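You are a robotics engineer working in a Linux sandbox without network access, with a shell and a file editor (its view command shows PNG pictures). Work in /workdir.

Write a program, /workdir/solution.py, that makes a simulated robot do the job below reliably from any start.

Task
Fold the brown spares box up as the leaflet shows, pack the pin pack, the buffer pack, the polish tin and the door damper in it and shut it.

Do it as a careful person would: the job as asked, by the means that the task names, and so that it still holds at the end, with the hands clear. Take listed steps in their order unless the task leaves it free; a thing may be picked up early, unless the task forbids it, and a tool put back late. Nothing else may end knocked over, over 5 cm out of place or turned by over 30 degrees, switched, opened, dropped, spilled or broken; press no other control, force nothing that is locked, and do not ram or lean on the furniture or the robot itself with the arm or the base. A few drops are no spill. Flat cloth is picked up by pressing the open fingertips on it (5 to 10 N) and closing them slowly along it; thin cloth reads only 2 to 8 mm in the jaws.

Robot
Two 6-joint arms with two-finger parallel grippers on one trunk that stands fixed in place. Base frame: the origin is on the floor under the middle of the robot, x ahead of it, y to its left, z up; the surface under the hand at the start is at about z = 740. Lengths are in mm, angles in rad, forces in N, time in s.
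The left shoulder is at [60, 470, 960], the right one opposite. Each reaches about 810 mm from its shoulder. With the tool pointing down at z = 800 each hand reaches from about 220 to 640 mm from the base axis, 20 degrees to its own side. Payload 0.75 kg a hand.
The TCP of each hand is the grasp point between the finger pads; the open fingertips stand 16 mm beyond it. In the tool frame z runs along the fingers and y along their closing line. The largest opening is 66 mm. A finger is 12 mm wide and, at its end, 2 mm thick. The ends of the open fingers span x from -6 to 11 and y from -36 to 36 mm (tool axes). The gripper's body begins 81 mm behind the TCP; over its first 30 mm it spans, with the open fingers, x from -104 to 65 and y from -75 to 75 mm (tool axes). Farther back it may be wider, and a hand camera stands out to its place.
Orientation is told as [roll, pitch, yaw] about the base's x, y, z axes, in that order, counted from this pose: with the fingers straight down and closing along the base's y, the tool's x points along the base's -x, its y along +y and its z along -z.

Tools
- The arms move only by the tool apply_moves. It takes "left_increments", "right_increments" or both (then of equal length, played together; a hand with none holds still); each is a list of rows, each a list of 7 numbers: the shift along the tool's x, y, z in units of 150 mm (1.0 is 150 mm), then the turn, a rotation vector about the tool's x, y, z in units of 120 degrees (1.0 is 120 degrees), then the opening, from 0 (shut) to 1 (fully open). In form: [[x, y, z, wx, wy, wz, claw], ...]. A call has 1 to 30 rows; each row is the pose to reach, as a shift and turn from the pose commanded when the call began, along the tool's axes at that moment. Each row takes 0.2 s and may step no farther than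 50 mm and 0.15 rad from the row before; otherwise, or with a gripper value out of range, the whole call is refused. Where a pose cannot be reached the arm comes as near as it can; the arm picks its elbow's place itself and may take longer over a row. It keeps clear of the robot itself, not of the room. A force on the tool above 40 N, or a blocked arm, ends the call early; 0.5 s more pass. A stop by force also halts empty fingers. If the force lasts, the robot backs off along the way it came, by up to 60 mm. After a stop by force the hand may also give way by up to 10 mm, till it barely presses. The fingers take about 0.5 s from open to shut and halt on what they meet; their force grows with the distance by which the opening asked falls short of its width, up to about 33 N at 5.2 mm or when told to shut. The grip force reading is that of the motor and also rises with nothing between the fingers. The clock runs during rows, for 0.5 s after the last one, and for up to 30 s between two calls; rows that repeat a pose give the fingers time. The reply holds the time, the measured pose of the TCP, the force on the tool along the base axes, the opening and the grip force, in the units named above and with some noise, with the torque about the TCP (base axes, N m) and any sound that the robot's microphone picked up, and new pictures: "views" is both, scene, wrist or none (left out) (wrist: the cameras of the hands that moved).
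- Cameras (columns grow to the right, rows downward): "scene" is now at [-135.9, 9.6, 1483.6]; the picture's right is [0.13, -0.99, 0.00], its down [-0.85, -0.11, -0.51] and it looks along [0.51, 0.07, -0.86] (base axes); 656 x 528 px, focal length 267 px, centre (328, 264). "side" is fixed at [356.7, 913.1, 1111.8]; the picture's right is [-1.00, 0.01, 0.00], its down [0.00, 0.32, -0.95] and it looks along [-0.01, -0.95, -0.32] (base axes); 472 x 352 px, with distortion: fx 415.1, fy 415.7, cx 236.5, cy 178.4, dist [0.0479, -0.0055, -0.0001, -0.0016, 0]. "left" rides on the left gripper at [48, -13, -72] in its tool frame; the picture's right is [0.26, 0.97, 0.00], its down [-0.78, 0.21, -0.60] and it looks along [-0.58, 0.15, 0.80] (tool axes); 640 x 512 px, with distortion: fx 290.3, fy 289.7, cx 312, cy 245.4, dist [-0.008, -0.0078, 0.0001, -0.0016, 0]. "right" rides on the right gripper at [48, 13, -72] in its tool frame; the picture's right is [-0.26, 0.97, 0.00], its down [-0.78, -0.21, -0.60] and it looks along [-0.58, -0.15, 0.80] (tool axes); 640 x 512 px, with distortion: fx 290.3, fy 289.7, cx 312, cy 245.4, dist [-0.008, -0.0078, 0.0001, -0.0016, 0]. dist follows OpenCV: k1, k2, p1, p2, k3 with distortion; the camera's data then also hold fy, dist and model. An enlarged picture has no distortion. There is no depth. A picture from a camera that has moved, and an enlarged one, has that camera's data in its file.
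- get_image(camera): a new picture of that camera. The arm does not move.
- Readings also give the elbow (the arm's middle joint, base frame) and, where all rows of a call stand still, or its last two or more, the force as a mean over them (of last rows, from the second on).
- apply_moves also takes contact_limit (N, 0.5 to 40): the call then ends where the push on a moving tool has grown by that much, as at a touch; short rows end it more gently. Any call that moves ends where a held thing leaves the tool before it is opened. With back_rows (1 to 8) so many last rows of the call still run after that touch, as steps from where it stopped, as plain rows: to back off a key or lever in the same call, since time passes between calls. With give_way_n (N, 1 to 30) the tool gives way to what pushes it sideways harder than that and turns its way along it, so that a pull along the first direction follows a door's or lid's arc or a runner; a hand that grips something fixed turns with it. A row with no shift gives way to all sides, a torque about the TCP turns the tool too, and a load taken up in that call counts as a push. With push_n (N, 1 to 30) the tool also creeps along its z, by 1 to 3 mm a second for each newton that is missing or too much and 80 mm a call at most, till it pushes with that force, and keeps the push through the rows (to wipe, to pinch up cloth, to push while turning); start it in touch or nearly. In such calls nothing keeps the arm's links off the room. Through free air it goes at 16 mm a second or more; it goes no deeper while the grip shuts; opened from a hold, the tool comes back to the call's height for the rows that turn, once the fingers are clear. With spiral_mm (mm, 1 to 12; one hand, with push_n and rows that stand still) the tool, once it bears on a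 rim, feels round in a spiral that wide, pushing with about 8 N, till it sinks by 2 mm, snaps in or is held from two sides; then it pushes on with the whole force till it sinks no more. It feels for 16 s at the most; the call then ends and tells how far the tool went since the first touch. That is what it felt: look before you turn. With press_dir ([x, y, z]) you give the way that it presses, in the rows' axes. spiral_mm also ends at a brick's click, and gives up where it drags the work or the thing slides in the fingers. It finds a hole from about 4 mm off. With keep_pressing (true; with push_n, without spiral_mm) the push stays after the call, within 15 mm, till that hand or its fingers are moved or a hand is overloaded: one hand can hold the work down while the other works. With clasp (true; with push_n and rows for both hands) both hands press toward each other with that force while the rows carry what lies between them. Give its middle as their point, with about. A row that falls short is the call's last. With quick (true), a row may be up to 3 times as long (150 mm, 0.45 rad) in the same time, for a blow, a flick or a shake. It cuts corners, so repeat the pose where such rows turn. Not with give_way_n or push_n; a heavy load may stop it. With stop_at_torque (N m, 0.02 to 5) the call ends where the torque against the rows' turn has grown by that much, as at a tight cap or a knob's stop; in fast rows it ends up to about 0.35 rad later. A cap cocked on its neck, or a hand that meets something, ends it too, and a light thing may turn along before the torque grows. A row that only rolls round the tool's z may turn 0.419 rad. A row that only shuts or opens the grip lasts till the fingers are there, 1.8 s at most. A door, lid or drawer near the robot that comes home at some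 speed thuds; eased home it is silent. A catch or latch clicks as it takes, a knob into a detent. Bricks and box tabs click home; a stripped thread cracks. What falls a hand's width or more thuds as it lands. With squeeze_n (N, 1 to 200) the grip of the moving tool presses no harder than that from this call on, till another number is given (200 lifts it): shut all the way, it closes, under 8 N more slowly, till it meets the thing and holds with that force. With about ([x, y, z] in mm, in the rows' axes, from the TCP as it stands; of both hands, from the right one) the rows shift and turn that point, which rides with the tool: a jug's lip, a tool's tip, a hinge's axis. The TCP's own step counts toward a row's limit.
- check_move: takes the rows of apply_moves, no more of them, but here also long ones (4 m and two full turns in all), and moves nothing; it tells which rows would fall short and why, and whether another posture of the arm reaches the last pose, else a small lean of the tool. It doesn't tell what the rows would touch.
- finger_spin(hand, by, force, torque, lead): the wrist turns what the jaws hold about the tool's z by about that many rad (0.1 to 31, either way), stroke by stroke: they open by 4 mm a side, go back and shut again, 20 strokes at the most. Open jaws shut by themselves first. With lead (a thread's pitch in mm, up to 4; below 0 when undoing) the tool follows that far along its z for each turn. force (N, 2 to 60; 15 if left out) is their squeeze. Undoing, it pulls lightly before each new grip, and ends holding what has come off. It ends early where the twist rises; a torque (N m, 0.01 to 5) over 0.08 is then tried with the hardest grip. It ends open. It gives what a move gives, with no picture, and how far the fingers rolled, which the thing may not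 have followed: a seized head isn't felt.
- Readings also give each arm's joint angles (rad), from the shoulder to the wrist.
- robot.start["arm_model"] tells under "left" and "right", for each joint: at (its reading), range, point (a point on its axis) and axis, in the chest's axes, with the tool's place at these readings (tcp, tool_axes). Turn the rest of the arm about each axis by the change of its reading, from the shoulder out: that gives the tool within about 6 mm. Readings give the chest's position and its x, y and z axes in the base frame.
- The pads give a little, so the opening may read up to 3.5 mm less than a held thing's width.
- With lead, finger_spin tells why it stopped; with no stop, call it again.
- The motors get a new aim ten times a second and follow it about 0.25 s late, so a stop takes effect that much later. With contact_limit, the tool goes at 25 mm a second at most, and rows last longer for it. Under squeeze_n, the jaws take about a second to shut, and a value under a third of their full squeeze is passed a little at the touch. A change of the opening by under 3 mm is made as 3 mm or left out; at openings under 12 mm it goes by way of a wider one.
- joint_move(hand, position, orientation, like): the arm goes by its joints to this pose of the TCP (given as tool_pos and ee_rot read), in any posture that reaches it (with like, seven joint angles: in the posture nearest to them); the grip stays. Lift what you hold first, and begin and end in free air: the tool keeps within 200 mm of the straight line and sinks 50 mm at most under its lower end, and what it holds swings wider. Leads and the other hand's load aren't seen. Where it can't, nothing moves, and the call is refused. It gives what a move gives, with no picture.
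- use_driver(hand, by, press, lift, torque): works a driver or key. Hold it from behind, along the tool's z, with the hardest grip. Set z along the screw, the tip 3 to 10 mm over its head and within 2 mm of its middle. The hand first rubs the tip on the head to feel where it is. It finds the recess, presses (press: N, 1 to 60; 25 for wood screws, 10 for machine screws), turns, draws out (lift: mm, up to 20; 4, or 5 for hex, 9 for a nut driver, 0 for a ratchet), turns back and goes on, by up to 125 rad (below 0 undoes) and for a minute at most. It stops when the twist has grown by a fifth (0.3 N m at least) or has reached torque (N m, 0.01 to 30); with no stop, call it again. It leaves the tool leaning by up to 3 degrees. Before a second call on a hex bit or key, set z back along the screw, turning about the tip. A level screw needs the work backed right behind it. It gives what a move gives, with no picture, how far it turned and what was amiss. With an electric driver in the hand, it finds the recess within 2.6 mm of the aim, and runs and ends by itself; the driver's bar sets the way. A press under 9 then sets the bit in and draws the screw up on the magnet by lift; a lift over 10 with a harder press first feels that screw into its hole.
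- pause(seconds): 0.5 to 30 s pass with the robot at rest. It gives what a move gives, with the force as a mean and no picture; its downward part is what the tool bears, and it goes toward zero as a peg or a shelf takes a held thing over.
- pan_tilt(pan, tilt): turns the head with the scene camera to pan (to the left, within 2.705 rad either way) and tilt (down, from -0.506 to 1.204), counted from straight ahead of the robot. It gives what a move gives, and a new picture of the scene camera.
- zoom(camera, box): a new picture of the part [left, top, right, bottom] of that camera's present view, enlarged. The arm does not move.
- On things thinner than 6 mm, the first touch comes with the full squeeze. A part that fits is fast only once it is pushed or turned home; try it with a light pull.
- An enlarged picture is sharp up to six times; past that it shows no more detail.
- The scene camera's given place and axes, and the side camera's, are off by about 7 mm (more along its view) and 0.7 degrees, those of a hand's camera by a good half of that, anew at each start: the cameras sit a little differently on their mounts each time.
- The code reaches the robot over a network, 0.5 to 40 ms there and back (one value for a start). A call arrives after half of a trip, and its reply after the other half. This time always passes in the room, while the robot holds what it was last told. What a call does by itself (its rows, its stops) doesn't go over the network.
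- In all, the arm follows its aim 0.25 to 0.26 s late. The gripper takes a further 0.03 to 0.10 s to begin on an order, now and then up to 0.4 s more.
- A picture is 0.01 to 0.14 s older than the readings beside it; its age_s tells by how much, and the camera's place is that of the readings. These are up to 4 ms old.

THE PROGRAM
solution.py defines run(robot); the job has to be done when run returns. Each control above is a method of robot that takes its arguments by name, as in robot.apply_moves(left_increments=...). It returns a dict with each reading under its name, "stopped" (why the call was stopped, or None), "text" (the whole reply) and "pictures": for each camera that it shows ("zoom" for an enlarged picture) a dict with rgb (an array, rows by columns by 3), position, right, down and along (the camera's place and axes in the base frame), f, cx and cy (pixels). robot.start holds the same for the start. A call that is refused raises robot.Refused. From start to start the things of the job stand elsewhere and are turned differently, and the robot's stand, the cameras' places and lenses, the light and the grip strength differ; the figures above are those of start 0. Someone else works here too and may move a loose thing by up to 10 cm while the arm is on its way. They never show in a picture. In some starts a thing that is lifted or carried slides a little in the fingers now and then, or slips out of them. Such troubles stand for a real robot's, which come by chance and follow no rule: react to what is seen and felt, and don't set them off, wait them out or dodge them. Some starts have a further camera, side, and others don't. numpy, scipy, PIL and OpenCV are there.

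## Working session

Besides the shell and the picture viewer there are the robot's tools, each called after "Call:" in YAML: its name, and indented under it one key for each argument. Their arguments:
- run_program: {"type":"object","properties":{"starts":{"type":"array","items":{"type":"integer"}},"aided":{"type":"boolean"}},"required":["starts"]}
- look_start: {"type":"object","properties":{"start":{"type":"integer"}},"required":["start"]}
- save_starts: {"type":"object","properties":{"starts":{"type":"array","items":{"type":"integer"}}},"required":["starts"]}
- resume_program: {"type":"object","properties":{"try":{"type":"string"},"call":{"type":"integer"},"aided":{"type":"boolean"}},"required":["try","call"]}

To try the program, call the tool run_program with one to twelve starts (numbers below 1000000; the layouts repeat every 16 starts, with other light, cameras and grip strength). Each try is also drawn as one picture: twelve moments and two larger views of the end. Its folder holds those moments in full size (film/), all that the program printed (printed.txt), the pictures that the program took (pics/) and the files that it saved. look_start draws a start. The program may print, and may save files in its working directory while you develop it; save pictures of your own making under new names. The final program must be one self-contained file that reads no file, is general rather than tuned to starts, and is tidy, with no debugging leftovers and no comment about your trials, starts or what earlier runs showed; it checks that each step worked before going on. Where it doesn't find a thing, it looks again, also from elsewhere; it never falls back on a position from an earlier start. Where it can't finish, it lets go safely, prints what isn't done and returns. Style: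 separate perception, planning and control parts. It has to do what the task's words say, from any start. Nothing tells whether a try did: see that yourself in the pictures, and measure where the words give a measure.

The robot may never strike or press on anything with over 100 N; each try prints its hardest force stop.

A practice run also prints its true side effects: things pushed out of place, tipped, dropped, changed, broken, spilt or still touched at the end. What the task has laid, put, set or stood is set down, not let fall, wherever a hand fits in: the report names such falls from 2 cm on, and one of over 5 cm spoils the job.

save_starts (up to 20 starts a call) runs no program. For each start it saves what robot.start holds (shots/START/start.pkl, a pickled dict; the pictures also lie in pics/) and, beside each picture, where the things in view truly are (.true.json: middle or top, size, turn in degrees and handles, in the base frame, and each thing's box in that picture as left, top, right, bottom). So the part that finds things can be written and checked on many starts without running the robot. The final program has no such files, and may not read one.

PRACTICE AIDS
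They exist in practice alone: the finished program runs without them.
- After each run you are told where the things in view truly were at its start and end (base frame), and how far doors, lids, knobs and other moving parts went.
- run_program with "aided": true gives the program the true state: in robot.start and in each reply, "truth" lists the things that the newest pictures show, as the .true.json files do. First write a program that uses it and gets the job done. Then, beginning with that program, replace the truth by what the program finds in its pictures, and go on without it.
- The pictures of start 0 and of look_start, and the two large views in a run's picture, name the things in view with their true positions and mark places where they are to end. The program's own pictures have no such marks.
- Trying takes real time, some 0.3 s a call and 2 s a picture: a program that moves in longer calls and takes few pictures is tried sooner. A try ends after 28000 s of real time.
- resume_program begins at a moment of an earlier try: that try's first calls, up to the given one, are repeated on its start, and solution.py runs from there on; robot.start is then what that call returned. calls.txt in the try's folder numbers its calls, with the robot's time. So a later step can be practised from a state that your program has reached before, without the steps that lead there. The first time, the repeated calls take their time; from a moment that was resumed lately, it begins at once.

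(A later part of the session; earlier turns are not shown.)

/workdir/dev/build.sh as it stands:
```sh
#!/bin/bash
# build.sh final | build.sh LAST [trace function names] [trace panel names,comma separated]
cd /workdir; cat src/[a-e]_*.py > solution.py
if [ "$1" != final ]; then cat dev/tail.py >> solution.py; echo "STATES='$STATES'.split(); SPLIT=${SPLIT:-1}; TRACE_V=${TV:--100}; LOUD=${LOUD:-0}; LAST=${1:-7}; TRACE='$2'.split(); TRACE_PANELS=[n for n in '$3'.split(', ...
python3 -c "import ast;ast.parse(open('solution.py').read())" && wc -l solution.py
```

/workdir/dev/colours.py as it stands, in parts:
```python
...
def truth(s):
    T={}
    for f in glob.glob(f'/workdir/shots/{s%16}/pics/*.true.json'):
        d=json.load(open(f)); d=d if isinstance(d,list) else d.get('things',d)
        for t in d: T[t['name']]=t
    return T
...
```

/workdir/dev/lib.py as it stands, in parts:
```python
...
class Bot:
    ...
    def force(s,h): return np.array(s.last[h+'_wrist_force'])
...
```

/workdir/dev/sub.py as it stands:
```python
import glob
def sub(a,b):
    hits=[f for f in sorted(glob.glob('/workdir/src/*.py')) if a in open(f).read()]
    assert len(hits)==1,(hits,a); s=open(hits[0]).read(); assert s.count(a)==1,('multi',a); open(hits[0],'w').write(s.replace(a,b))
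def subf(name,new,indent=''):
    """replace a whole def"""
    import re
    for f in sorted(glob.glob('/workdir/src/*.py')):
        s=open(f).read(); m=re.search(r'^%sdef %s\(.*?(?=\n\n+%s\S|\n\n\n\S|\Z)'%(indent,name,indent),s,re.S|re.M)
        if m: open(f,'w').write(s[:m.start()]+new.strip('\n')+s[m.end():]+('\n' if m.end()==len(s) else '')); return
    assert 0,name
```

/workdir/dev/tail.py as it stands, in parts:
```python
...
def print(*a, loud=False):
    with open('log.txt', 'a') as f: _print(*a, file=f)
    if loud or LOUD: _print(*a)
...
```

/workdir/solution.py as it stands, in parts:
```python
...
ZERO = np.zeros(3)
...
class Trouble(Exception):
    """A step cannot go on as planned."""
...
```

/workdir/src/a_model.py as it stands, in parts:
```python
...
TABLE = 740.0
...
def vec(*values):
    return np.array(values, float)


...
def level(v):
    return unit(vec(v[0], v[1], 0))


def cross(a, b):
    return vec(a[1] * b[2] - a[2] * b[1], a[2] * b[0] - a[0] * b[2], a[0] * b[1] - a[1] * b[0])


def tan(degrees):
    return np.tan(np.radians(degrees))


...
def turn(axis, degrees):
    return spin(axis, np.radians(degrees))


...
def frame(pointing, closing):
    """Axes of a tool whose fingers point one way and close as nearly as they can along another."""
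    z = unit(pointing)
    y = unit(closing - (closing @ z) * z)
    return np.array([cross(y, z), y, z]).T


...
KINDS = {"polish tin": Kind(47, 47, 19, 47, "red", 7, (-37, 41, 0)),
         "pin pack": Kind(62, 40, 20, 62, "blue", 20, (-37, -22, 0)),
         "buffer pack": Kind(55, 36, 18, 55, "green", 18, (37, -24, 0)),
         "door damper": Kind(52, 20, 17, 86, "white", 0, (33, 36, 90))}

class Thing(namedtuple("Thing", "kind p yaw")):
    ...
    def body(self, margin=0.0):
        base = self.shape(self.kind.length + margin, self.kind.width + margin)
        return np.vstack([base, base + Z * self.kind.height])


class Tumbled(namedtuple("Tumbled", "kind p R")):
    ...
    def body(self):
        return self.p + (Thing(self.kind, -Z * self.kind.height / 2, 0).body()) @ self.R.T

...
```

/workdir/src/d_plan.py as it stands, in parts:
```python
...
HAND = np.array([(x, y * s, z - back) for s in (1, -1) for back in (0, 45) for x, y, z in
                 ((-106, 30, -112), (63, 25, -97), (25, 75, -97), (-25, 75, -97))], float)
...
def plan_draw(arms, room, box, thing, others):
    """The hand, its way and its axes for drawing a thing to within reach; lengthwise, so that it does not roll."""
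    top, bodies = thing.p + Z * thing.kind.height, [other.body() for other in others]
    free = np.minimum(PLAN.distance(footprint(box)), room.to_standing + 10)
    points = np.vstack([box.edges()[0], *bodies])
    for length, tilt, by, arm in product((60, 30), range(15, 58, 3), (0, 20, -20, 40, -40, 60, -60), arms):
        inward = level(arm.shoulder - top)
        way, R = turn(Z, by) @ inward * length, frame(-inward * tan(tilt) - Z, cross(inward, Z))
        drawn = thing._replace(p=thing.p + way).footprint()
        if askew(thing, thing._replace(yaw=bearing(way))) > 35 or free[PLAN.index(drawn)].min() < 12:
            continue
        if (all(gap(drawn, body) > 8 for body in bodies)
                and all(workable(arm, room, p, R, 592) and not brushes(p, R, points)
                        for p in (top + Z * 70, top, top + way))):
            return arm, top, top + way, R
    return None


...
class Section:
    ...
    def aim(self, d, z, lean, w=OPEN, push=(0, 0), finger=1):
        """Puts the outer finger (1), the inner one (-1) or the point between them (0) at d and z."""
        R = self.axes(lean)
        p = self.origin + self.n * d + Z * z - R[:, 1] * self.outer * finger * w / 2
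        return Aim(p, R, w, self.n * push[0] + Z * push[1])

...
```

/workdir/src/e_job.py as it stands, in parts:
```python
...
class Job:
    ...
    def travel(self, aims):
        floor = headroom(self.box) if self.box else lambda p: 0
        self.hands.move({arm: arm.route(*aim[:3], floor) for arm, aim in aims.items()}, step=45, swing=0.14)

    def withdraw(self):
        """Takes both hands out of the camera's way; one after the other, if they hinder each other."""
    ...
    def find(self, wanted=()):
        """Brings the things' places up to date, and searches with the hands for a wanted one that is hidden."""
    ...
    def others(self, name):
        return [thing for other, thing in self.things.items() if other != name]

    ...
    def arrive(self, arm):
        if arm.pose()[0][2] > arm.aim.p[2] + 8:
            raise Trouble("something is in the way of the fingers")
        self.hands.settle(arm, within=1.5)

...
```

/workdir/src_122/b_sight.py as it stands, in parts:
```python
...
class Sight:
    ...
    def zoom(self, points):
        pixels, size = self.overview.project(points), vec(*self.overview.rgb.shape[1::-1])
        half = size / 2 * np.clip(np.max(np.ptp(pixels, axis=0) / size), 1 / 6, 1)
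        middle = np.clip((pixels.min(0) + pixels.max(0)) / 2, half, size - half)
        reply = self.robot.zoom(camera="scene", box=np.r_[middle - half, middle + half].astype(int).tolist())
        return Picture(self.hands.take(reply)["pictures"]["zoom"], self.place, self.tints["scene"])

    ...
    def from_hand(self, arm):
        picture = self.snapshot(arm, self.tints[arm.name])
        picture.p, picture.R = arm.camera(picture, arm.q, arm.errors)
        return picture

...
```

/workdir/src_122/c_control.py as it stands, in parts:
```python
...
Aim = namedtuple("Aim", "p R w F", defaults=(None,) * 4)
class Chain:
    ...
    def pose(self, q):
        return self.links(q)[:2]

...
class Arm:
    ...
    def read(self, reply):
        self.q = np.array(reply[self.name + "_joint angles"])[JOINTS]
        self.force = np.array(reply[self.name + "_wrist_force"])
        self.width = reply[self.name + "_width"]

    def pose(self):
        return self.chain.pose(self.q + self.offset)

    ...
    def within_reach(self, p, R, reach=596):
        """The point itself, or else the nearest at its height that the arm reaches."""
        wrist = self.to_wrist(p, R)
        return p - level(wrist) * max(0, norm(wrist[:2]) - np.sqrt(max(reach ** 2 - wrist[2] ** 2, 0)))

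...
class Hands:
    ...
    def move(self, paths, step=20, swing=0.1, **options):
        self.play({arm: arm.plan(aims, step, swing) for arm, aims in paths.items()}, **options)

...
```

View /workdir/runs/126_start261/pics/540_zoom.png

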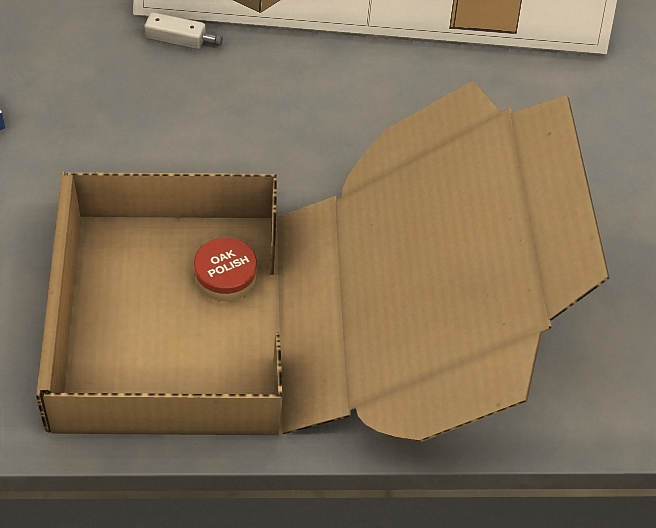

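View /workdir/runs/125_start261/pics/528_left.png

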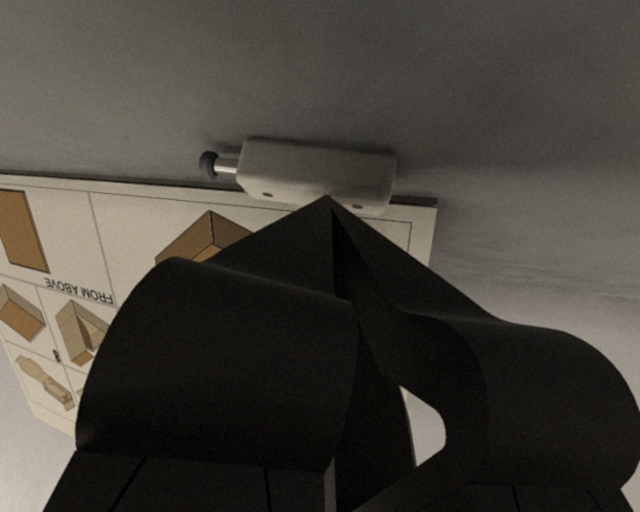

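View /workdir/runs/125_start261/pics/529_zoom.png

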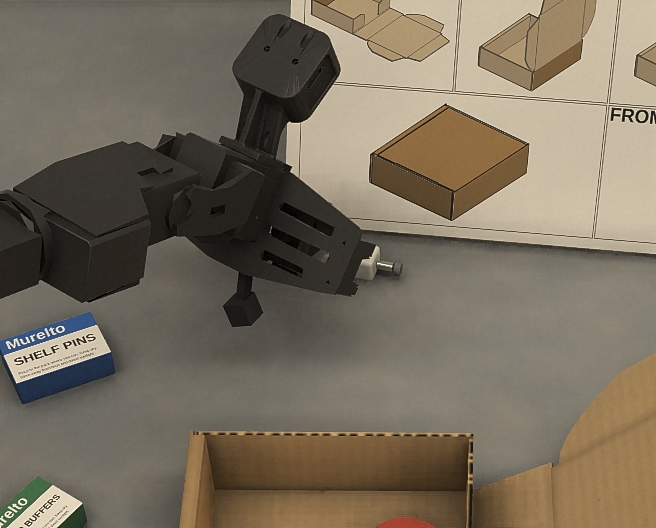

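```bash
cd /workdir && cat > dev/hook_draw.py <<'EOF'
exec(open('/workdir/dev/hook_261.py').read(), globals(), locals())
def experiment(job):
    job.find(KINDS); H = job.hands; n = 'door damper'; thing = job.things[n]; others = job.others(n)
    def tr():
        job.sight.zoom([thing.p - 50, thing.p + 50]); t = SPY.truth[n]; return t['centre'], t['yaw'], t.get('tilt')
    print('head', thing.p, thing.yaw, 'truth', *tr())
    arm, top, end, R = plan_draw(H.both, job.room, job.box, thing, others); way = end - top
    print('plan', top, end, np.degrees(np.arccos(-R[2, 2])))
    job.travel({arm: Aim(arm.within_reach(vec(*top[:2], TABLE + 115), R), R, 0)})
    H.move({arm: [Aim(top + Z * 14, R, 0)]}); job.arrive(arm); print('above', arm.pose()[0], arm.force, arm.q[1]); job.sight.from_hand(arm); print(*tr())
    H.move({arm: [Aim(top + Z * 6)]}, step=2, rest=2); print('near', arm.pose()[0], arm.force, *tr())
    H.move({arm: [Aim(top + Z * 2)]}, step=2, rest=2); print('near', arm.pose()[0], arm.force, *tr())
    H.move({arm: [Aim(F=-3 * Z)]}, step=2, rest=2); print('down3', arm.pose()[0], arm.force, *tr()); job.sight.from_hand(arm)
    H.move({arm: [Aim(F=-6 * Z)]}, step=2, rest=2); print('down6', arm.pose()[0], arm.force, *tr()); job.sight.from_hand(arm)
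    for k in range(6):
        H.move({arm: [Aim(arm.aim.p + way / 6, F=6 * (level(way) * 0.3 - Z))]}, step=4, rest=1); print('drag', arm.aim.p, arm.pose()[0], arm.force, *tr()); job.sight.from_hand(arm)
    job.withdraw(); print(*tr())
experiment(job)
EOF
STATES="261_750.5" HOOK="$(cat dev/hook_draw.py)" dev/build.sh 4; grep -n "def bear" -A22 src/c_control.py; grep -n "def settle" -A16 src/c_control.py
```

```text
2337 solution.py
266:    def bear(self, arm, force, tries=4):
267-        """Makes a fingertip that rests on something press straight down with this force."""
268-        for _ in range(tries):
269-            error = arm.force - force * Z
270-            if abs(error[2]) < 3 and norm(error[:2]) < 6:
271-                break
272-            error *= (0.6, 0.6, 0.9)
273-            self.play({arm: [(arm.sent + arm.strain(arm.q, error * min(1, 12 / norm(error))), arm.claw)]}, rest=2)
274-        arm.aim = arm.aim._replace(p=arm.pose()[0], F=-force * Z)
275-
276-    def relax(self, *arms):
277-        pushing = [arm for arm in arms if arm.aim.F.any()]
278-        if pushing:
279-            self.move({arm: [Aim(F=ZERO)] for arm in pushing})
280-        for arm in arms:
281-            arm.rebase()
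282-
283-    def rise(self, *arms, height=TABLE + 115):
284-        self.relax(*arms)
285-        paths = {arm: [Aim(arm.within_reach(vec(*arm.aim.p[:2], height), arm.aim.R))]
286-                 for arm in arms if arm.aim.p[2] < height - 10}
287-        if paths:
288-            self.move(paths)
242:    def settle(self, *arms, within=1.0):
243-        """Takes out what error friction has left."""
244-        for _ in range(4):
245-            scripts = {}
246-            for arm in arms:
247-                if norm(arm.pose()[0] - arm.aim.p) > within:
248-                    error = arm.joints(arm.aim.p, arm.aim.R, arm.q) - arm.q
249-                    low, high = arm.chain.slack(arm.q)
250-                    lead = np.where(error > 0, np.maximum(high, arm.sent - arm.q), np.minimum(low, arm.sent - arm.q))
251-                    moves = np.abs(error) > vec(1, 1, 1.5, 3, 3, 6) / 1000
252-                    scripts[arm] = [(np.where(moves, arm.q + lead + error, arm.sent), arm.claw)]
253-            if scripts:
254-                self.play(scripts)
255-
256-    def grip(self, arm, squeeze, aim=Aim(w=0)):
257-        """Shuts the fingers; tells their opening once they have come to rest."""
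258-        self.move({arm: [aim]}, rest=3, squeeze_n=squeeze)
```

Call:
resume_program:
  try: "121_start261"
  call: 452
  aided: true

```text
start 261: the program ran to its end; ended at 814 s after 50 calls; force stops 0; side effects: none; picture: runs/127_start261/film.png
truly, at the start (base frame, mm): brown spares box middle [416.0, -169.0, 741.0], turned -162.0 degrees; pin pack middle [567.0, 215.0, 750.0], turned -64.0 degrees; brown spares box inside top [416.0, -171.0, 743.0], turned -162.0 degrees; buffer pack middle [430.0, 109.0, 749.0], turned -111.0 degrees; polish tin middle [561.0, 129.0, 749.0], turned -4.0 degrees; door damper middle [598.0, 33.0, 748.0], turned -105.0 degrees; brown spares box front wall middle [383.0, -67.0, 741.0], turned to -0.0 degrees (shut 90.0, open 0.0); brown spares box right front ear middle [267.0, -104.0, 741.0], turned to -0.0 degrees (shut 90.0, open 0.0); brown spares box wall top middle [374.0, -39.0, 741.0], turned to -0.0 degrees (shut 90.0, open 0.0); brown spares box inner wall middle [366.0, -12.0, 741.0], turned to -0.0 degrees (shut 90.0, open 0.0); brown spares box right side middle [299.0, -206.0, 741.0], turned to 0.0 degrees (shut 90.0, open 0.0); brown spares box left front ear middle [499.0, -30.0, 741.0], turned to -0.0 degrees (shut 90.0, open 0.0); brown spares box left side middle [532.0, -132.0, 741.0], turned to 0.0 degrees (shut 90.0, open 0.0); brown spares box back wall middle [448.0, -271.0, 741.0], turned to -0.0 degrees (shut 90.0, open 0.0); brown spares box right back ear middle [332.0, -308.0, 741.0], turned to 0.0 degrees (shut 90.0, open 0.0); brown spares box left back ear middle [564.0, -234.0, 741.0], turned to 0.0 degrees (shut 90.0, open 0.0)
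truly, at the end (base frame, mm): brown spares box middle [369.0, 37.0, 741.0], turned 179.0 degrees; pin pack middle [567.0, 215.0, 750.0], turned -64.0 degrees; brown spares box inside top [369.0, 35.0, 743.0], turned 179.0 degrees; buffer pack middle [431.0, 213.0, 749.0], turned -35.0 degrees; polish tin middle [405.0, -5.0, 752.0], turned -64.0 degrees; door damper middle [663.0, 32.0, 748.0], turned -109.0 degrees; brown spares box lid flap middle [365.0, -218.0, 884.0], turned to 1.4 degrees (shut 90.0, open 0.0); brown spares box lid middle [366.0, -146.0, 818.0], turned to 11.5 degrees (shut 90.0, open 0.0); brown spares box right lid wing middle [255.0, -147.0, 821.0], turned to 0.1 degrees (shut 90.0, open 0.0); brown spares box left lid wing middle [478.0, -150.0, 821.0], turned to 0.1 degrees (shut 90.0, open 0.0); brown spares box wall top middle [370.0, 115.0, 793.0], turned to 83.8 degrees (shut 90.0, open 0.0); brown spares box front wall middle [370.0, 119.0, 767.0], turned to 89.5 degrees (shut 90.0, open 0.0); brown spares box inner wall middle [370.0, 112.0, 768.0], turned to 95.3 degrees (shut 90.0, open 0.0)
truly, parts that move: brown spares box front wall turns from 90 (shut) to 0 (open) degrees: -0 at the start, -0 to 89.5 on the way, 89.5 at the end; brown spares box right front ear turns from 90 (shut) to 0 (open) degrees: -0 at the start, -0 to -0 on the way, -0 at the end; brown spares box wall top turns from 90 (shut) to 0 (open) degrees: -0 at the start, -0 to 83.8 on the way, 83.8 at the end; brown spares box inner wall turns from 90 (shut) to 0 (open) degrees: -0 at the start, -0 to 95.3 on the way, 95.3 at the end; brown spares box right side turns from 90 (shut) to 0 (open) degrees: 0 at the start, 0 to 0 on the way, 0 at the end;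 brown spares box left front ear turns from 90 (shut) to 0 (open) degrees: -0 at the start, -0 to -0 on the way, -0 at the end; brown spares box left side turns from 90 (shut) to 0 (open) degrees: 0 at the start, 0 to 90 on the way, 90 at the end; brown spares box back wall turns from 90 (shut) to 0 (open) degrees: -0 at the start, -0 to 30.4 on the way, 30.4 at the end
END call 464 t 814 FW 90 top 84 IW 95 li 12 | pol(-38,45,12) pin(-200,-174,9) buf(-64,-172,8) doo(-296,8,8)
```

```bash
cd /workdir && cat runs/127_start261/printed.txt | tail -20; ls runs/127_start261/pics | grep png | tr '\n' ' '; python3 - <<'EOF'
from PIL import Image
import glob
fs = sorted(glob.glob('/workdir/runs/127_start261/pics/*_left.png'))[-9:]
im = Image.new('RGB', (3*400, 3*260))
for i,f in enumerate(fs):
    im.paste(Image.open(f).crop((120,40,520,300)), (i%3*400, i//3*260))
im.save('/workdir/pics/draw127.png')
EOF
```

```text
END call 464 t 814 FW 90 top 84 IW 95 li 12 | pol(-38,45,12) pin(-200,-174,9) buf(-64,-172,8) doo(-296,8,8)
511_zoom.png 512_zoom.png 513_zoom.png 520_left.png 521_zoom.png 523_zoom.png 525_zoom.png 527_zoom.png 528_left.png 530_zoom.png 531_left.png 533_zoom.png 534_left.png 536_zoom.png 537_left.png 539_zoom.png 540_left.png 542_zoom.png 543_left.png 545_zoom.png 546_left.png 548_zoom.png 549_left.png 553_zoom.png 554_zoom.png 555_zoom.png 556_zoom.png 557_zoom.png 
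```

View /workdir/pics/draw127.png

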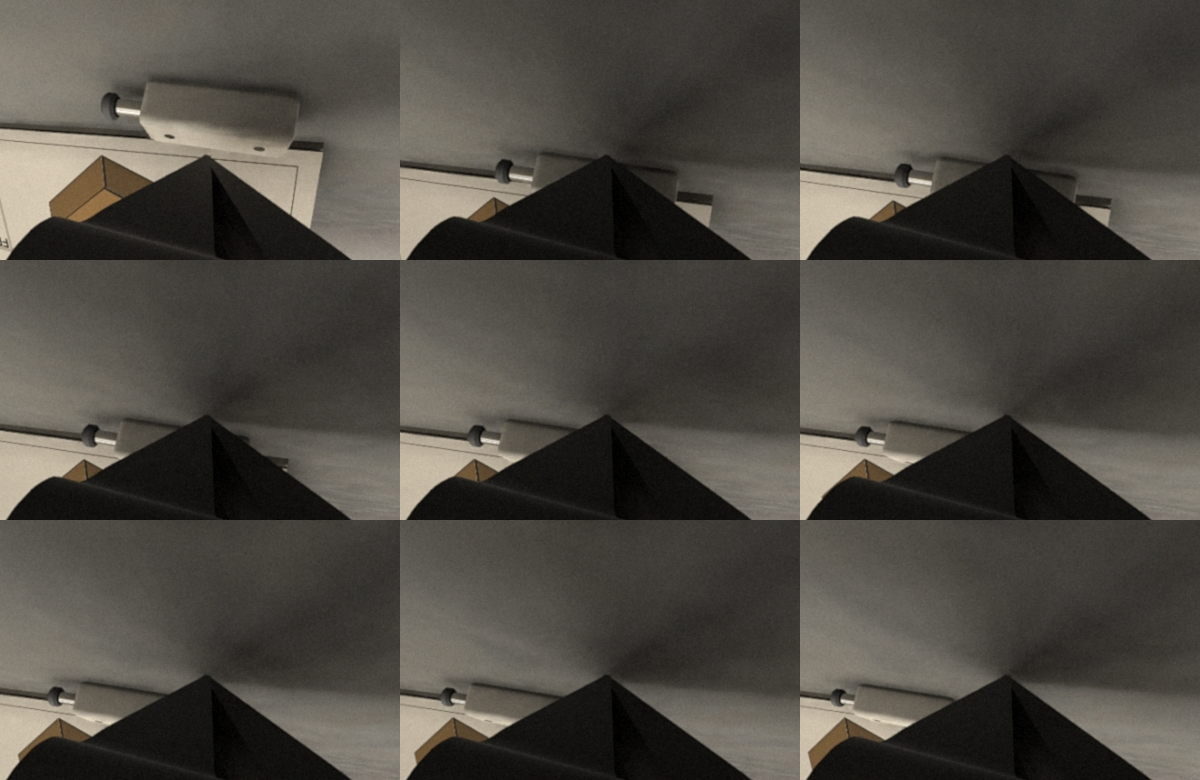

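```bash
cd /workdir && tail -22 runs/127_start261/log.txt
```

```text
   #422 see (366,40,180) err(-2,3,1) BW 29 li 13 nbe 93 fbe 91
head [654.  50. 740.] 71 truth [657.0, 35.0, 748.0] -108.0 0
plan [654.  50. 757.] [638.7 108.  757. ] 48.00000000000001
above [653.4  49.5 769.1] [-5.3  3.6  2.3] 1.114
[657.0, 35.0, 748.0] -108.0 0
near [654.3  50.8 760.7] [-7.5  5.3  2.8] [658.0, 34.0, 748.0] -108.0 0
near [654.   51.2 758. ] [-8.   4.8  3.6] [660.0, 33.0, 748.0] -109.0 0
down3 [650.5  51.1 747.2] [-3.6  2.4  0.3] [663.0, 32.0, 748.0] -109.0 0
down6 [649.4  50.6 745.3] [ 0.7 -0.3  5.9] [663.0, 32.0, 748.0] -109.0 0
drag [651.5  59.7 759. ] [647.   61.4 746. ] [ 6.8 -6.8 -1.8] [663.0, 32.0, 748.0] -109.0 0
drag [648.9  69.3 759. ] [644.9  71.4 745.4] [ 4.6 -4.7 -1.1] [663.0, 32.0, 748.0] -109.0 0
drag [646.4  79.  759. ] [642.   82.5 745.2] [ 6.  -5.1 -1.7] [663.0, 32.0, 748.0] -109.0 0
drag [643.8  88.7 759. ] [639.8  91.6 746.2] [ 7.1 -5.1 -2.2] [663.0, 32.0, 748.0] -109.0 0
drag [641.3  98.4 759. ] [635.9 102.3 744.9] [ 6.1 -4.  -2. ] [663.0, 32.0, 748.0] -109.0 0
drag [638.7 108.  759. ] [633.4 112.  745.1] [ 4.7 -2.8 -2.3] [663.0, 32.0, 748.0] -109.0 0
[663.0, 32.0, 748.0] -109.0 0
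END call 464 t 814 FW 90 top 84 IW 95 li 12 | pol(-38,45,12) pin(-200,-174,9) buf(-64,-172,8) doo(-296,8,8)
```

```bash
cd /workdir && PYTHONPATH=dev python3 - <<'EOF'
from sub import *
sub('''    top, bodies = thing.p + Z * thing.kind.height, [other.body() for other in others]
    free =''', '''    bodies = [other.body() for other in others]
    free =''')
sub('''        inward = level(arm.shoulder - top)
        way, R = turn(Z, by) @ inward * length, frame(-inward * tan(tilt) - Z, cross(inward, Z))
''', '''        inward = level(arm.shoulder - thing.p)
        top = thing.p + Z * (thing.kind.height + 4) - inward * 12
        way, R = turn(Z, by) @ inward * length, frame(-inward * tan(tilt) - Z, cross(inward, Z))
''')
EOF
sed -i 's/top + Z \* 6)/top + Z * 4)/; s/top + Z \* 2)/top)/' dev/hook_draw.py
STATES="261_750.5" HOOK="$(cat dev/hook_draw.py)" dev/build.sh 4
```

```text
2338 solution.py
```

Call:
resume_program:
  try: "121_start261"
  call: 452
  aided: true

```text
start 261: the program crashed; ended at 784 s after 6 calls; force stops 0; side effects: none; picture: runs/128_start261/film.png
truly, at the start (base frame, mm): brown spares box middle [416.0, -169.0, 741.0], turned -162.0 degrees; pin pack middle [567.0, 215.0, 750.0], turned -64.0 degrees; brown spares box inside top [416.0, -171.0, 743.0], turned -162.0 degrees; buffer pack middle [430.0, 109.0, 749.0], turned -111.0 degrees; polish tin middle [561.0, 129.0, 749.0], turned -4.0 degrees; door damper middle [598.0, 33.0, 748.0], turned -105.0 degrees; brown spares box front wall middle [383.0, -67.0, 741.0], turned to -0.0 degrees (shut 90.0, open 0.0); brown spares box right front ear middle [267.0, -104.0, 741.0], turned to -0.0 degrees (shut 90.0, open 0.0); brown spares box wall top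 middle [374.0, -39.0, 741.0], turned to -0.0 degrees (shut 90.0, open 0.0); brown spares box inner wall middle [366.0, -12.0, 741.0], turned to -0.0 degrees (shut 90.0, open 0.0); brown spares box right side middle [299.0, -206.0, 741.0], turned to 0.0 degrees (shut 90.0, open 0.0); brown spares box left front ear middle [499.0, -30.0, 741.0], turned to -0.0 degrees (shut 90.0, open 0.0); brown spares box left side middle [532.0, -132.0, 741.0], turned to 0.0 degrees (shut 90.0, open 0.0); brown spares box back wall middle [448.0, -271.0, 741.0], turned to -0.0 degrees (shut 90.0, open 0.0); brown spares box right back ear middle [332.0, -308.0, 741.0], turned to 0.0 degrees (shut 90.0, open 0.0); brown spares box left back ear middle [564.0, -234.0, 741.0], turned to 0.0 degrees (shut 90.0, open 0.0)
truly, at the end (base frame, mm): brown spares box middle [369.0, 37.0, 741.0], turned 179.0 degrees; pin pack middle [567.0, 215.0, 750.0], turned -64.0 degrees; brown spares box inside top [369.0, 35.0, 743.0], turned 179.0 degrees; buffer pack middle [431.0, 213.0, 749.0], turned -35.0 degrees; polish tin middle [405.0, -5.0, 752.0], turned -64.0 degrees; door damper middle [657.0, 35.0, 748.0], turned -108.0 degrees; brown spares box lid flap middle [365.0, -218.0, 884.0], turned to 1.4 degrees (shut 90.0, open 0.0); brown spares box lid middle [366.0, -146.0, 818.0], turned to 11.5 degrees (shut 90.0, open 0.0); brown spares box right lid wing middle [255.0, -147.0, 821.0], turned to 0.1 degrees (shut 90.0, open 0.0); brown spares box left lid wing middle [478.0, -150.0, 821.0], turned to 0.1 degrees (shut 90.0, open 0.0); brown spares box wall top middle [370.0, 115.0, 793.0], turned to 83.8 degrees (shut 90.0, open 0.0); brown spares box front wall middle [370.0,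 119.0, 767.0], turned to 89.5 degrees (shut 90.0, open 0.0); brown spares box inner wall middle [370.0, 112.0, 768.0], turned to 95.3 degrees (shut 90.0, open 0.0)
truly, parts that move: brown spares box front wall turns from 90 (shut) to 0 (open) degrees: -0 at the start, -0 to 89.5 on the way, 89.5 at the end; brown spares box right front ear turns from 90 (shut) to 0 (open) degrees: -0 at the start, -0 to -0 on the way, -0 at the end; brown spares box wall top turns from 90 (shut) to 0 (open) degrees: -0 at the start, -0 to 83.8 on the way, 83.8 at the end; brown spares box inner wall turns from 90 (shut) to 0 (open) degrees: -0 at the start, -0 to 95.3 on the way, 95.3 at the end; brown spares box right side turns from 90 (shut) to 0 (open) degrees: 0 at the start, 0 to 0 on the way, 0 at the end; brown spares box left front ear turns from 90 (shut) to 0 (open) degrees: -0 at the start, -0 to -0 on the way, -0 at the end; brown spares box left side turns from 90 (shut) to 0 (open) degrees: 0 at the start, 0 to 0 on the way, 0 at the end; brown spares box back wall turns from 90 (shut) to 0 (open) degrees: -0 at the start, -0 to -0 on the way, -0 at the end
Traceback (most recent call last):
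  File "solution.py", line 2304, in run
    STEP = first; START = int(os.getcwd().split('start')[-1]); exec(HOOK, globals(), locals())
                                                               ~~~~^^^^^^^^^^^^^^^^^^^^^^^^^^^
  File "<string>", line 18, in <module>
  File "<string>", line 7, in experiment
TypeError: cannot unpack non-iterable NoneType object
```

```bash
cd /workdir && tail -20 runs/128_start261/log.txt
```

```text
   #422 see (366,40,180) err(-2,3,1) BW 29 li 13 nbe 93 fbe 91
head [654.  50. 740.] 71 truth [657.0, 35.0, 748.0] -108.0 0
```

```bash
cd /workdir && grep -n "HAND_FACES\|ConvexHull\|brushes\|plan_draw\|slide\b\|bearing" src/*.py dev/tail.py dev/dry.py; diff src_120/e_job.py src/e_job.py
```

```text
src/a_model.py:16:from scipy.spatial import ConvexHull
src/a_model.py:62:def bearing(v):
src/a_model.py:162:        self.yaw = bearing(R[:, 0])
src/a_model.py:274:        return Thing(self.kind, vec(*self.p[:2], TABLE), bearing(self.R[:, 0]))
src/d_plan.py:11:HAND_FACES = ConvexHull([ZERO, *HAND]).equations
src/d_plan.py:40:def brushes(p, R, points):
src/d_plan.py:42:    return np.any(np.max((points - p) @ R @ HAND_FACES[:, :3].T + HAND_FACES[:, 3], axis=1) < 10)
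src/d_plan.py:180:        awkward = abs(wrap(held.yaw - bearing(thing.p - arm.shoulder)))
src/d_plan.py:213:        yield Thing(thing.kind, p, bearing(p - arm.shoulder))
src/d_plan.py:271:def plan_draw(arms, room, box, thing, others):
src/d_plan.py:281:        if askew(thing, thing._replace(yaw=bearing(way))) > 35 or free[PLAN.index(drawn)].min() < 12:
src/d_plan.py:284:                and all(workable(arm, room, p, R, 592) and not brushes(p, R, points)
src/e_job.py:123:                return self.take_bearings(pan, tilt)
src/e_job.py:129:    def take_bearings(self, pan, tilt):
src/e_job.py:259:        plan = plan_draw(self.hands.both, self.room, self.box, thing, others)
src/e_job.py:262:        return self.slide(*plan, 7)
src/e_job.py:354:        self.slide(arm, start, end, R, force)
src/e_job.py:357:    def slide(self, arm, start, end, R, force):
src/e_job.py:426:            now = bearing(cut.outer_finger(arm)) % 360 + 1
src/e_job.py:567:        """Pinches the inner wall to the front wall, lifting it a little, so that its tabs slide over the base."""
dev/tail.py:84:for _n in ('take_bearings', 'fold_side', 'fold_ear', 'raise_front_wall', 'roll_front_wall', 'raise_back_wall', 'pack_one', 'fold_flap', 'fold_wing', 'shut_lid', 'drag', 'tow', 'set_aside', 'withdraw', 'convey', 'nudge', 'recover'):
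dev/tail.py:129:_wrap(Job, 'slide', after=lambda s, r, arm, start, end, R, force: print('   #%d slid' % SPY.n, arm.name, start, end, 'tilt %.0f' % np.degrees(np.arccos(-R[2, 2])), 'tip', arm.pose()[0], 'F', arm.force, loud=True))
140,141c140,142
<                 reply = self.hands.take(self.robot.get_image(camera=arm.name))
<                 views.append((arm, arm.q, Picture(reply["pictures"][arm.name])))
---
>                 picture = sight.snapshot(arm)
>                 views.append((arm, arm.q, picture))
>             sight.balance(arm.name, [picture for taker, _, picture in views if taker is arm])
258c259,262
<         raise Trouble(f"the {name} is out of reach")
---
>         plan = plan_draw(self.hands.both, self.room, self.box, thing, others)
>         if not plan:
>             raise Trouble(f"the {name} is out of reach")
>         return self.slide(*plan, 7)
339c343
<                        or fit_tumbled(pictures, self.room, self.box, kind, spot, others))
---
>                        or fit_tumbled(pictures, self.box, kind, spot, others))
346c350
<         hands, arm = self.hands, self.left if tumbled.p[1] > -60 else self.right
---
>         arm = self.left if tumbled.p[1] > -60 else self.right
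350c354,360
<         self.travel({arm: Aim(vec(*start[:2], TABLE + 115), R, 0)})
---
>         self.slide(arm, start, end, R, force)
>         return end
> 
>     def slide(self, arm, start, end, R, force):
>         """Moves the shut fingertips along a level way, while they press down with this force."""
>         hands = self.hands
>         self.travel({arm: Aim(arm.within_reach(vec(*start[:2], TABLE + 115), R), R, 0)})
355,356c365
<         hands.move({arm: [Aim(vec(*end[:2], arm.aim.p[2]), F=force * (way / 2 - Z))]}, step=5, rest=1)
<         return end
---
>         hands.move({arm: [Aim(vec(*end[:2], arm.aim.p[2]), F=force * (level(end - start) / 2 - Z))]}, step=5, rest=1)
417c426
<             now = np.degrees(np.arctan2(*cut.outer_finger(arm)[::-1])) % 360 + 1
---
>             now = bearing(cut.outer_finger(arm)) % 360 + 1
626,627c635,636
<         reason = "it did not work"
<         for _ in range(3 * len(KINDS)):
---
>         reason, troubles = "it did not work", Counter()
>         for _ in range(4 * len(KINDS)):
630a640
>             chosen = min(waiting, key=lambda name: (troubles[name] // 3, self.turn_of(name)))
632c642
<                 self.pack_one(min(waiting, key=self.turn_of))
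---
>                 self.pack_one(chosen)
634a645
>                 troubles[chosen] += 1
```

```bash
cd /workdir && cp -r src src_127_draw && PYTHONPATH=dev python3 - <<'EOF'
from sub import *
import re
sub('from scipy.spatial import ConvexHull\n', '')
sub('HAND_FACES = ConvexHull([ZERO, *HAND]).equations\n', '')
s = open('src/d_plan.py').read()
s = re.sub(r'def brushes\(.*?\n\n\n', '', s, count=1, flags=re.S)
s = re.sub(r'def plan_draw\(.*?\n\n\n', '', s, count=1, flags=re.S)
open('src/d_plan.py', 'w').write(s)
sub('''        plan = plan_draw(self.hands.both, self.room, self.box, thing, others)
        if not plan:
            raise Trouble(f"the {name} is out of reach")
        return self.slide(*plan, 7)
''', '''        raise Trouble(f"the {name} is out of reach")
''')
sub('''        arm = self.left if tumbled.p[1] > -60 else self.right
''', '''        hands, arm = self.hands, self.left if tumbled.p[1] > -60 else self.right
''')
sub('''        self.slide(arm, start, end, R, force)
        return end

    def slide(self, arm, start, end, R, force):
        """Moves the shut fingertips along a level way, while they press down with this force."""
        hands = self.hands
''', '')
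sub('''        hands.move({arm: [Aim(vec(*end[:2], arm.aim.p[2]), F=force * (level(end - start) / 2 - Z))]}, step=5, rest=1)
''', '''        hands.move({arm: [Aim(vec(*end[:2], arm.aim.p[2]), F=force * (way / 2 - Z))]}, step=5, rest=1)
        return end
''')
EOF
sed -i "/_wrap(Job, 'slide'/d" dev/tail.py
diff src_120/e_job.py src/e_job.py; diff src_120/d_plan.py src/d_plan.py; dev/build.sh final; awk 'length>120' solution.py; python3 -m pyflakes solution.py 2>&1 | head
```

```text
140,141c140,142
<                 reply = self.hands.take(self.robot.get_image(camera=arm.name))
<                 views.append((arm, arm.q, Picture(reply["pictures"][arm.name])))
---
>                 picture = sight.snapshot(arm)
>                 views.append((arm, arm.q, picture))
>             sight.balance(arm.name, [picture for taker, _, picture in views if taker is arm])
339c340
<                        or fit_tumbled(pictures, self.room, self.box, kind, spot, others))
---
>                        or fit_tumbled(pictures, self.box, kind, spot, others))
350c351
<         self.travel({arm: Aim(vec(*start[:2], TABLE + 115), R, 0)})
---
>         self.travel({arm: Aim(arm.within_reach(vec(*start[:2], TABLE + 115), R), R, 0)})
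417c418
<             now = np.degrees(np.arctan2(*cut.outer_finger(arm)[::-1])) % 360 + 1
---
>             now = bearing(cut.outer_finger(arm)) % 360 + 1
626,627c627,628
<         reason = "it did not work"
<         for _ in range(3 * len(KINDS)):
---
>         reason, troubles = "it did not work", Counter()
>         for _ in range(4 * len(KINDS)):
630a632
>             chosen = min(waiting, key=lambda name: (troubles[name] // 3, self.turn_of(name)))
632c634
<                 self.pack_one(min(waiting, key=self.turn_of))
---
>                 self.pack_one(chosen)
634a637
>                 troubles[chosen] += 1
174c174
<         awkward = abs(wrap(held.yaw - np.degrees(np.arctan2(*(thing.p - arm.shoulder)[1::-1]))))
---
>         awkward = abs(wrap(held.yaw - bearing(thing.p - arm.shoulder)))
207c207
<         yield Thing(thing.kind, p, np.degrees(np.arctan2(*(p - arm.shoulder)[1::-1])))
---
>         yield Thing(thing.kind, p, bearing(p - arm.shoulder))
2156 solution.py
python3.13: No module named pyflakes
```

```bash
cd /workdir && python3 - <<'EOF'
import ast, builtins, symtable, re
src = open('solution.py').read()
top = symtable.symtable(src, 'solution.py', 'exec')
defined = {s.get_name() for s in top.get_symbols() if s.is_assigned() or s.is_imported() or s.is_namespace()}
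used = set()
def walk(t):
    for s in t.get_symbols():
        if s.is_referenced() and (s.is_global() or t is top):
            used.add(s.get_name())
    for c in t.get_children(): walk(c)
walk(top)
print('undefined', [n for n in used if n not in defined and not hasattr(builtins, n)])
print('unused', [n for n in defined if n not in used])
tree = ast.parse(src)
attrs = {n.attr for n in ast.walk(tree) if isinstance(n, ast.Attribute)}
print('unused methods', [f.name for c in tree.body if isinstance(c, ast.ClassDef) for f in c.body if isinstance(f, ast.FunctionDef) and f.name not in attrs and not f.name.startswith('__')])
for f in ast.walk(tree):
    if isinstance(f, ast.FunctionDef):
        names = {n.id for n in ast.walk(f) if isinstance(n, ast.Name) and isinstance(n.ctx, ast.Load)}
        for a in f.args.args:
            if a.arg not in names and a.arg != 'self': print('unused arg', f.name, a.arg)
        for n in ast.walk(f):
            if isinstance(n, ast.Name) and isinstance(n.ctx, ast.Store) and n.id not in names and n.id != '_': print('unused local', f.name, n.id)
print(re.findall(r'.*(?:open\(|truth|pickle|start \d|trial).*', src))
EOF
timeout 500 python3 dev/dry.py -q 2 5 13 2>&1 | tail -8; dev/build.sh final; rm -rf src_129; cp -r src src_129
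```

```text
undefined []
unused ['run', 'rim']
unused methods []
[]
2 [350]  | withdraw=9@park:1425 sidefar=-28@crease:1751 sidenear=-21@crease:1751 flap=7@crease:1751 wingfar=-13@crease:1759 wingnear=-18@crease:1759
5 [362]  | withdraw=9@park:1425 sidefar=-29@crease:1751 sidenear=-21@crease:1751 flap=7@crease:1751 wingfar=-13@crease:1759 wingnear=-18@crease:1759
13 [350]  | withdraw=9@park:1425 sidefar=-29@crease:1751 sidenear=-21@crease:1751 flap=7@crease:1751 wingfar=-13@crease:1759 wingnear=-18@crease:1759
2156 solution.py
```

```bash
cd /workdir && grep -n "\brim\b" solution.py dev/*.py | head -20
```

```text
solution.py:137:def rim(outline, heights, spacing=4.0):
solution.py:147:RIMS = {name: rim(panel.outline, (-CARD / 2, CARD / 2)) for name, panel in PANELS.items()}
solution.py:523:    """The table top: its near edge, and how far it is from each place to the rim and to what stands on it."""
```

Call:
run_program:
  starts: [274,275,276,277,278,279,280,281,282,283,284,285]
  aided: false

```text
start 274: the program ran to its end; ended at 1254 s after 728 calls; force stops 0; side effects: none; picture: runs/129_start274/film.png
truly, at the start (base frame, mm): brown spares box middle [350.0, -142.0, 741.0], turned 154.0 degrees; pin pack middle [330.0, 299.0, 750.0], turned -95.0 degrees; brown spares box inside top [349.0, -143.0, 743.0], turned 154.0 degrees; buffer pack middle [385.0, 211.0, 749.0], turned 172.0 degrees; polish tin middle [567.0, 201.0, 749.0], turned -142.0 degrees; door damper middle [501.0, 110.0, 748.0], turned -82.0 degrees; brown spares box front wall middle [397.0, -45.0, 741.0], turned to -0.0 degrees (shut 90.0, open 0.0); brown spares box wall top middle [410.0, -20.0, 741.0], turned to -0.0 degrees (shut 90.0, open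 0.0); brown spares box right side middle [240.0, -88.0, 741.0], turned to 0.0 degrees (shut 90.0, open 0.0); brown spares box right front ear middle [288.0, 9.0, 741.0], turned to -0.0 degrees (shut 90.0, open 0.0); brown spares box inner wall middle [422.0, 6.0, 741.0], turned to -0.0 degrees (shut 90.0, open 0.0); brown spares box back wall middle [302.0, -238.0, 741.0], turned to -0.0 degrees (shut 90.0, open 0.0); brown spares box left side middle [459.0, -196.0, 741.0], turned to 0.0 degrees (shut 90.0, open 0.0); brown spares box left front ear middle [507.0, -99.0, 741.0], turned to -0.0 degrees (shut 90.0, open 0.0); brown spares box right back ear middle [193.0, -184.0, 741.0], turned to 0.0 degrees (shut 90.0, open 0.0); brown spares box left back ear middle [412.0, -291.0, 741.0], turned to 0.0 degrees (shut 90.0, open 0.0)
truly, at the end (base frame, mm): brown spares box middle [384.0, 53.0, 741.0], turned 180.0 degrees; pin pack middle [422.0, 73.0, 753.0], turned -90.0 degrees; brown spares box inside top [384.0, 51.0, 743.0], turned 180.0 degrees; buffer pack middle [348.0, 75.0, 752.0], turned 90.0 degrees; polish tin middle [421.0, 13.0, 752.0], turned -22.0 degrees; door damper middle [361.0, 16.0, 751.0], turned -1.0 degrees; brown spares box wall top middle [384.0, 131.0, 793.0], turned to 82.6 degrees (shut 90.0, open 0.0); brown spares box front wall middle [384.0, 135.0, 767.0], turned to 89.5 degrees (shut 90.0, open 0.0); brown spares box right front ear middle [317.0, 131.0, 767.0], turned to 89.6 degrees (shut 90.0, open 0.0); brown spares box inner wall middle [384.0, 128.0, 768.0], turned to 96.5 degrees (shut 90.0, open 0.0); brown spares box lid flap middle [384.0, 123.0, 766.0], turned to 85.5 degrees (shut 90.0, open 0.0); brown spares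 box left front ear middle [451.0, 131.0, 767.0], turned to 89.6 degrees (shut 90.0, open 0.0)
truly, parts that move: brown spares box front wall turns from 90 (shut) to 0 (open) degrees: -0 at the start, -0 to 90.5 on the way, 89.5 at the end; brown spares box wall top turns from 90 (shut) to 0 (open) degrees: -0 at the start, -0.1 to 98.3 on the way, 82.6 at the end; brown spares box right side turns from 90 (shut) to 0 (open) degrees: 0 at the start, 0 to 155.9 on the way, 90 at the end; brown spares box right front ear turns from 90 (shut) to 0 (open) degrees: -0 at the start, -62.2 to 149.4 on the way, 89.6 at the end; brown spares box inner wall turns from 90 (shut) to 0 (open) degrees: -0 at the start, -2.5 to 110.1 on the way, 96.5 at the end; brown spares box back wall turns from 90 (shut) to 0 (open) degrees: -0 at the start, -0.1 to 90.5 on the way, 87.7 at the end; brown spares box left side turns from 90 (shut) to 0 (open) degrees: 0 at the start, 0 to 155 on the way, 90 at the end; brown spares box left front ear turns from 90 (shut) to 0 (open) degrees: -0 at the start, -58.9 to 147.6 on the way, 89.6 at the end
The box is folded, packed and shut.

start 275: the program ran to its end; ended at 1266 s after 718 calls; force stops 0; side effects: none; picture: runs/129_start275/film.png
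truly, at the start (base frame, mm): brown spares box middle [438.0, -248.0, 741.0], turned 162.0 degrees; pin pack middle [305.0, 23.0, 750.0], turned 34.0 degrees; brown spares box inside top [437.0, -249.0, 743.0], turned 162.0 degrees; buffer pack middle [573.0, 131.0, 749.0], turned -164.0 degrees; polish tin middle [444.0, 21.0, 749.0], turned 174.0 degrees; door damper middle [626.0, -145.0, 748.0], turned -61.0 degrees; brown spares box back wall middle [404.0, -350.0, 741.0], turned to -0.0 degrees (shut 90.0, open 0.0); brown spares box left side middle [554.0, -286.0, 741.0], turned to 0.0 degrees (shut 90.0, open 0.0); brown spares box left back ear middle [520.0, -388.0, 741.0], turned to 0.0 degrees (shut 90.0, open 0.0); brown spares box front wall middle [472.0, -146.0, 741.0], turned to -0.0 degrees (shut 90.0, open 0.0); brown spares box right side middle [322.0, -209.0, 741.0], turned to 0.0 degrees (shut 90.0, open 0.0); brown spares box left front ear middle [588.0, -184.0, 741.0], turned to -0.0 degrees (shut 90.0, open 0.0); brown spares box wall top middle [481.0, -119.0, 741.0], turned to -0.0 degrees (shut 90.0, open 0.0); brown spares box right back ear middle [289.0, -311.0, 741.0], turned to 0.0 degrees (shut 90.0, open 0.0); brown spares box lid middle [372.0, -446.0, 741.0], turned to 0.0 degrees (shut 90.0, open 0.0); brown spares box left lid wing middle [477.0, -485.0, 741.0], turned to 0.0 degrees (shut 90.0, open 0.0)
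truly, at the end (base frame, mm): brown spares box middle [390.0, 48.0, 741.0], turned -179.0 degrees; pin pack middle [427.0, 70.0, 753.0], turned 91.0 degrees; brown spares box inside top [390.0, 47.0, 743.0], turned -179.0 degrees; buffer pack middle [353.0, 72.0, 752.0], turned -89.0 degrees; polish tin middle [430.0, 2.0, 752.0], turned 125.0 degrees; door damper middle [348.0, 12.0, 751.0], turned -180.0 degrees; brown spares box wall top middle [389.0, 127.0, 793.0], turned to 83.6 degrees (shut 90.0, open 0.0); brown spares box front wall middle [389.0, 130.0, 767.0], turned to 89.5 degrees (shut 90.0, open 0.0); brown spares box right front ear middle [322.0, 126.0, 767.0], turned to 89.6 degrees (shut 90.0, open 0.0); brown spares box inner wall middle [390.0, 123.0, 768.0], turned to 95.6 degrees (shut 90.0, open 0.0); brown spares box lid flap middle [390.0, 119.0, 766.0], turned to 85.4 degrees (shut 90.0, open 0.0); brown spares box left front ear middle [456.0, 128.0, 767.0], turned to 89.6 degrees (shut 90.0, open 0.0)
truly, parts that move: brown spares box back wall turns from 90 (shut) to 0 (open) degrees: -0 at the start, -0.5 to 90.5 on the way, 87.7 at the end; brown spares box left side turns from 90 (shut) to 0 (open) degrees: 0 at the start, 0 to 155.9 on the way, 90.5 at the end; brown spares box left back ear turns from 90 (shut) to 0 (open) degrees: 0 at the start, -61.9 to 157.5 on the way, 89.7 at the end; brown spares box front wall turns from 90 (shut) to 0 (open) degrees: -0 at the start, -0 to 90.6 on the way, 89.5 at the end; brown spares box right side turns from 90 (shut) to 0 (open) degrees: 0 at the start, 0 to 157.9 on the way, 90 at the end; brown spares box left front ear turns from 90 (shut) to 0 (open) degrees: -0 at the start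, -62 to 143.8 on the way, 89.6 at the end; brown spares box wall top turns from 90 (shut) to 0 (open) degrees: -0 at the start, -0.1 to 98.4 on the way, 83.6 at the end; brown spares box right back ear turns from 90 (shut) to 0 (open) degrees: 0 at the start, -68.6 to 156.6 on the way, 89.6 at the end
The box is folded, packed and shut.

start 276: the program ran to its end; ended at 1211 s after 711 calls; force stops 0; side effects: none; picture: runs/129_start276/film.png
truly, at the start (base frame, mm): brown spares box middle [395.0, -44.0, 741.0], turned 160.0 degrees; pin pack middle [475.0, 360.0, 750.0], turned 58.0 degrees; brown spares box inside top [394.0, -46.0, 743.0], turned 160.0 degrees; buffer pack middle [547.0, 159.0, 749.0], turned 21.0 degrees; polish tin middle [581.0, 347.0, 749.0], turned -162.0 degrees; door damper middle [348.0, 187.0, 748.0], turned -25.0 degrees; brown spares box right side middle [280.0, -2.0, 741.0], turned to 0.0 degrees (shut 90.0, open 0.0); brown spares box right front ear middle [317.0, 99.0, 741.0], turned to -0.0 degrees (shut 90.0, open 0.0); brown spares box right back ear middle [243.0, -102.0, 741.0], turned to 0.0 degrees (shut 90.0, open 0.0); brown spares box front wall middle [432.0, 56.0, 741.0], turned to -0.0 degrees (shut 90.0, open 0.0); brown spares box back wall middle [357.0, -145.0, 741.0], turned to -0.0 degrees (shut 90.0, open 0.0); brown spares box wall top middle [442.0, 83.0, 741.0], turned to -0.0 degrees (shut 90.0, open 0.0); brown spares box inner wall middle [451.0, 110.0, 741.0], turned to -0.0 degrees (shut 90.0, open 0.0); brown spares box right lid wing middle [216.0, -205.0, 741.0], turned to 0.0 degrees (shut 90.0, open 0.0); brown spares box left side middle [509.0, -87.0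, 741.0], turned to 0.0 degrees (shut 90.0, open 0.0); brown spares box lid middle [322.0, -241.0, 741.0], turned to -0.0 degrees (shut 90.0, open 0.0)
truly, at the end (base frame, mm): brown spares box middle [383.0, 44.0, 741.0], turned 179.0 degrees; pin pack middle [423.0, 66.0, 753.0], turned 89.0 degrees; brown spares box inside top [383.0, 42.0, 743.0], turned 179.0 degrees; buffer pack middle [349.0, 67.0, 752.0], turned 89.0 degrees; polish tin middle [422.0, -1.0, 752.0], turned 123.0 degrees; door damper middle [361.0, 7.0, 751.0], turned -2.0 degrees; brown spares box wall top middle [385.0, 123.0, 793.0], turned to 83.6 degrees (shut 90.0, open 0.0); brown spares box right front ear middle [318.0, 124.0, 767.0], turned to 89.6 degrees (shut 90.0, open 0.0); brown spares box front wall middle [385.0, 126.0, 767.0], turned to 89.5 degrees (shut 90.0, open 0.0); brown spares box inner wall middle [385.0, 119.0, 768.0], turned to 95.6 degrees (shut 90.0, open 0.0); brown spares box lid flap middle [385.0, 114.0, 766.0], turned to 85.5 degrees (shut 90.0, open 0.0); brown spares box left front ear middle [452.0, 121.0, 767.0], turned to 89.6 degrees (shut 90.0, open 0.0)
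truly, parts that move: brown spares box right side turns from 90 (shut) to 0 (open) degrees: 0 at the start, 0 to 156.4 on the way, 90 at the end; brown spares box right front ear turns from 90 (shut) to 0 (open) degrees: -0 at the start, -63.9 to 143.6 on the way, 89.6 at the end; brown spares box right back ear turns from 90 (shut) to 0 (open) degrees: 0 at the start, -63.8 to 156.5 on the way, 89.6 at the end; brown spares box front wall turns from 90 (shut) to 0 (open) degrees: -0 at the start, -0 to 90.6 on the way, 89.5 at the end; brown spares box back wall turns from 90 (shut) to 0 (open) degrees: -0 at the start, -0.4 to 90.5 on the way, 87.7 at the end; brown spares box wall top turns from 90 (shut) to 0 (open) degrees: -0 at the start, -0.1 to 97.6 on the way, 83.6 at the end; brown spares box inner wall turns from 90 (shut) to 0 (open) degrees: -0 at the start, -1.5 to 109.1 on the way, 95.6 at the end; brown spares box right lid wing turns from 90 (shut) to 0 (open) degrees: 0 at the start, 0 to 172 on the way, 101.8 at the end
The box is folded, packed and shut.

start 277: the program ran to its end; ended at 1278 s after 746 calls; force stops 1, the hardest at 40 N; side effects: none; picture: runs/129_start277/film.png
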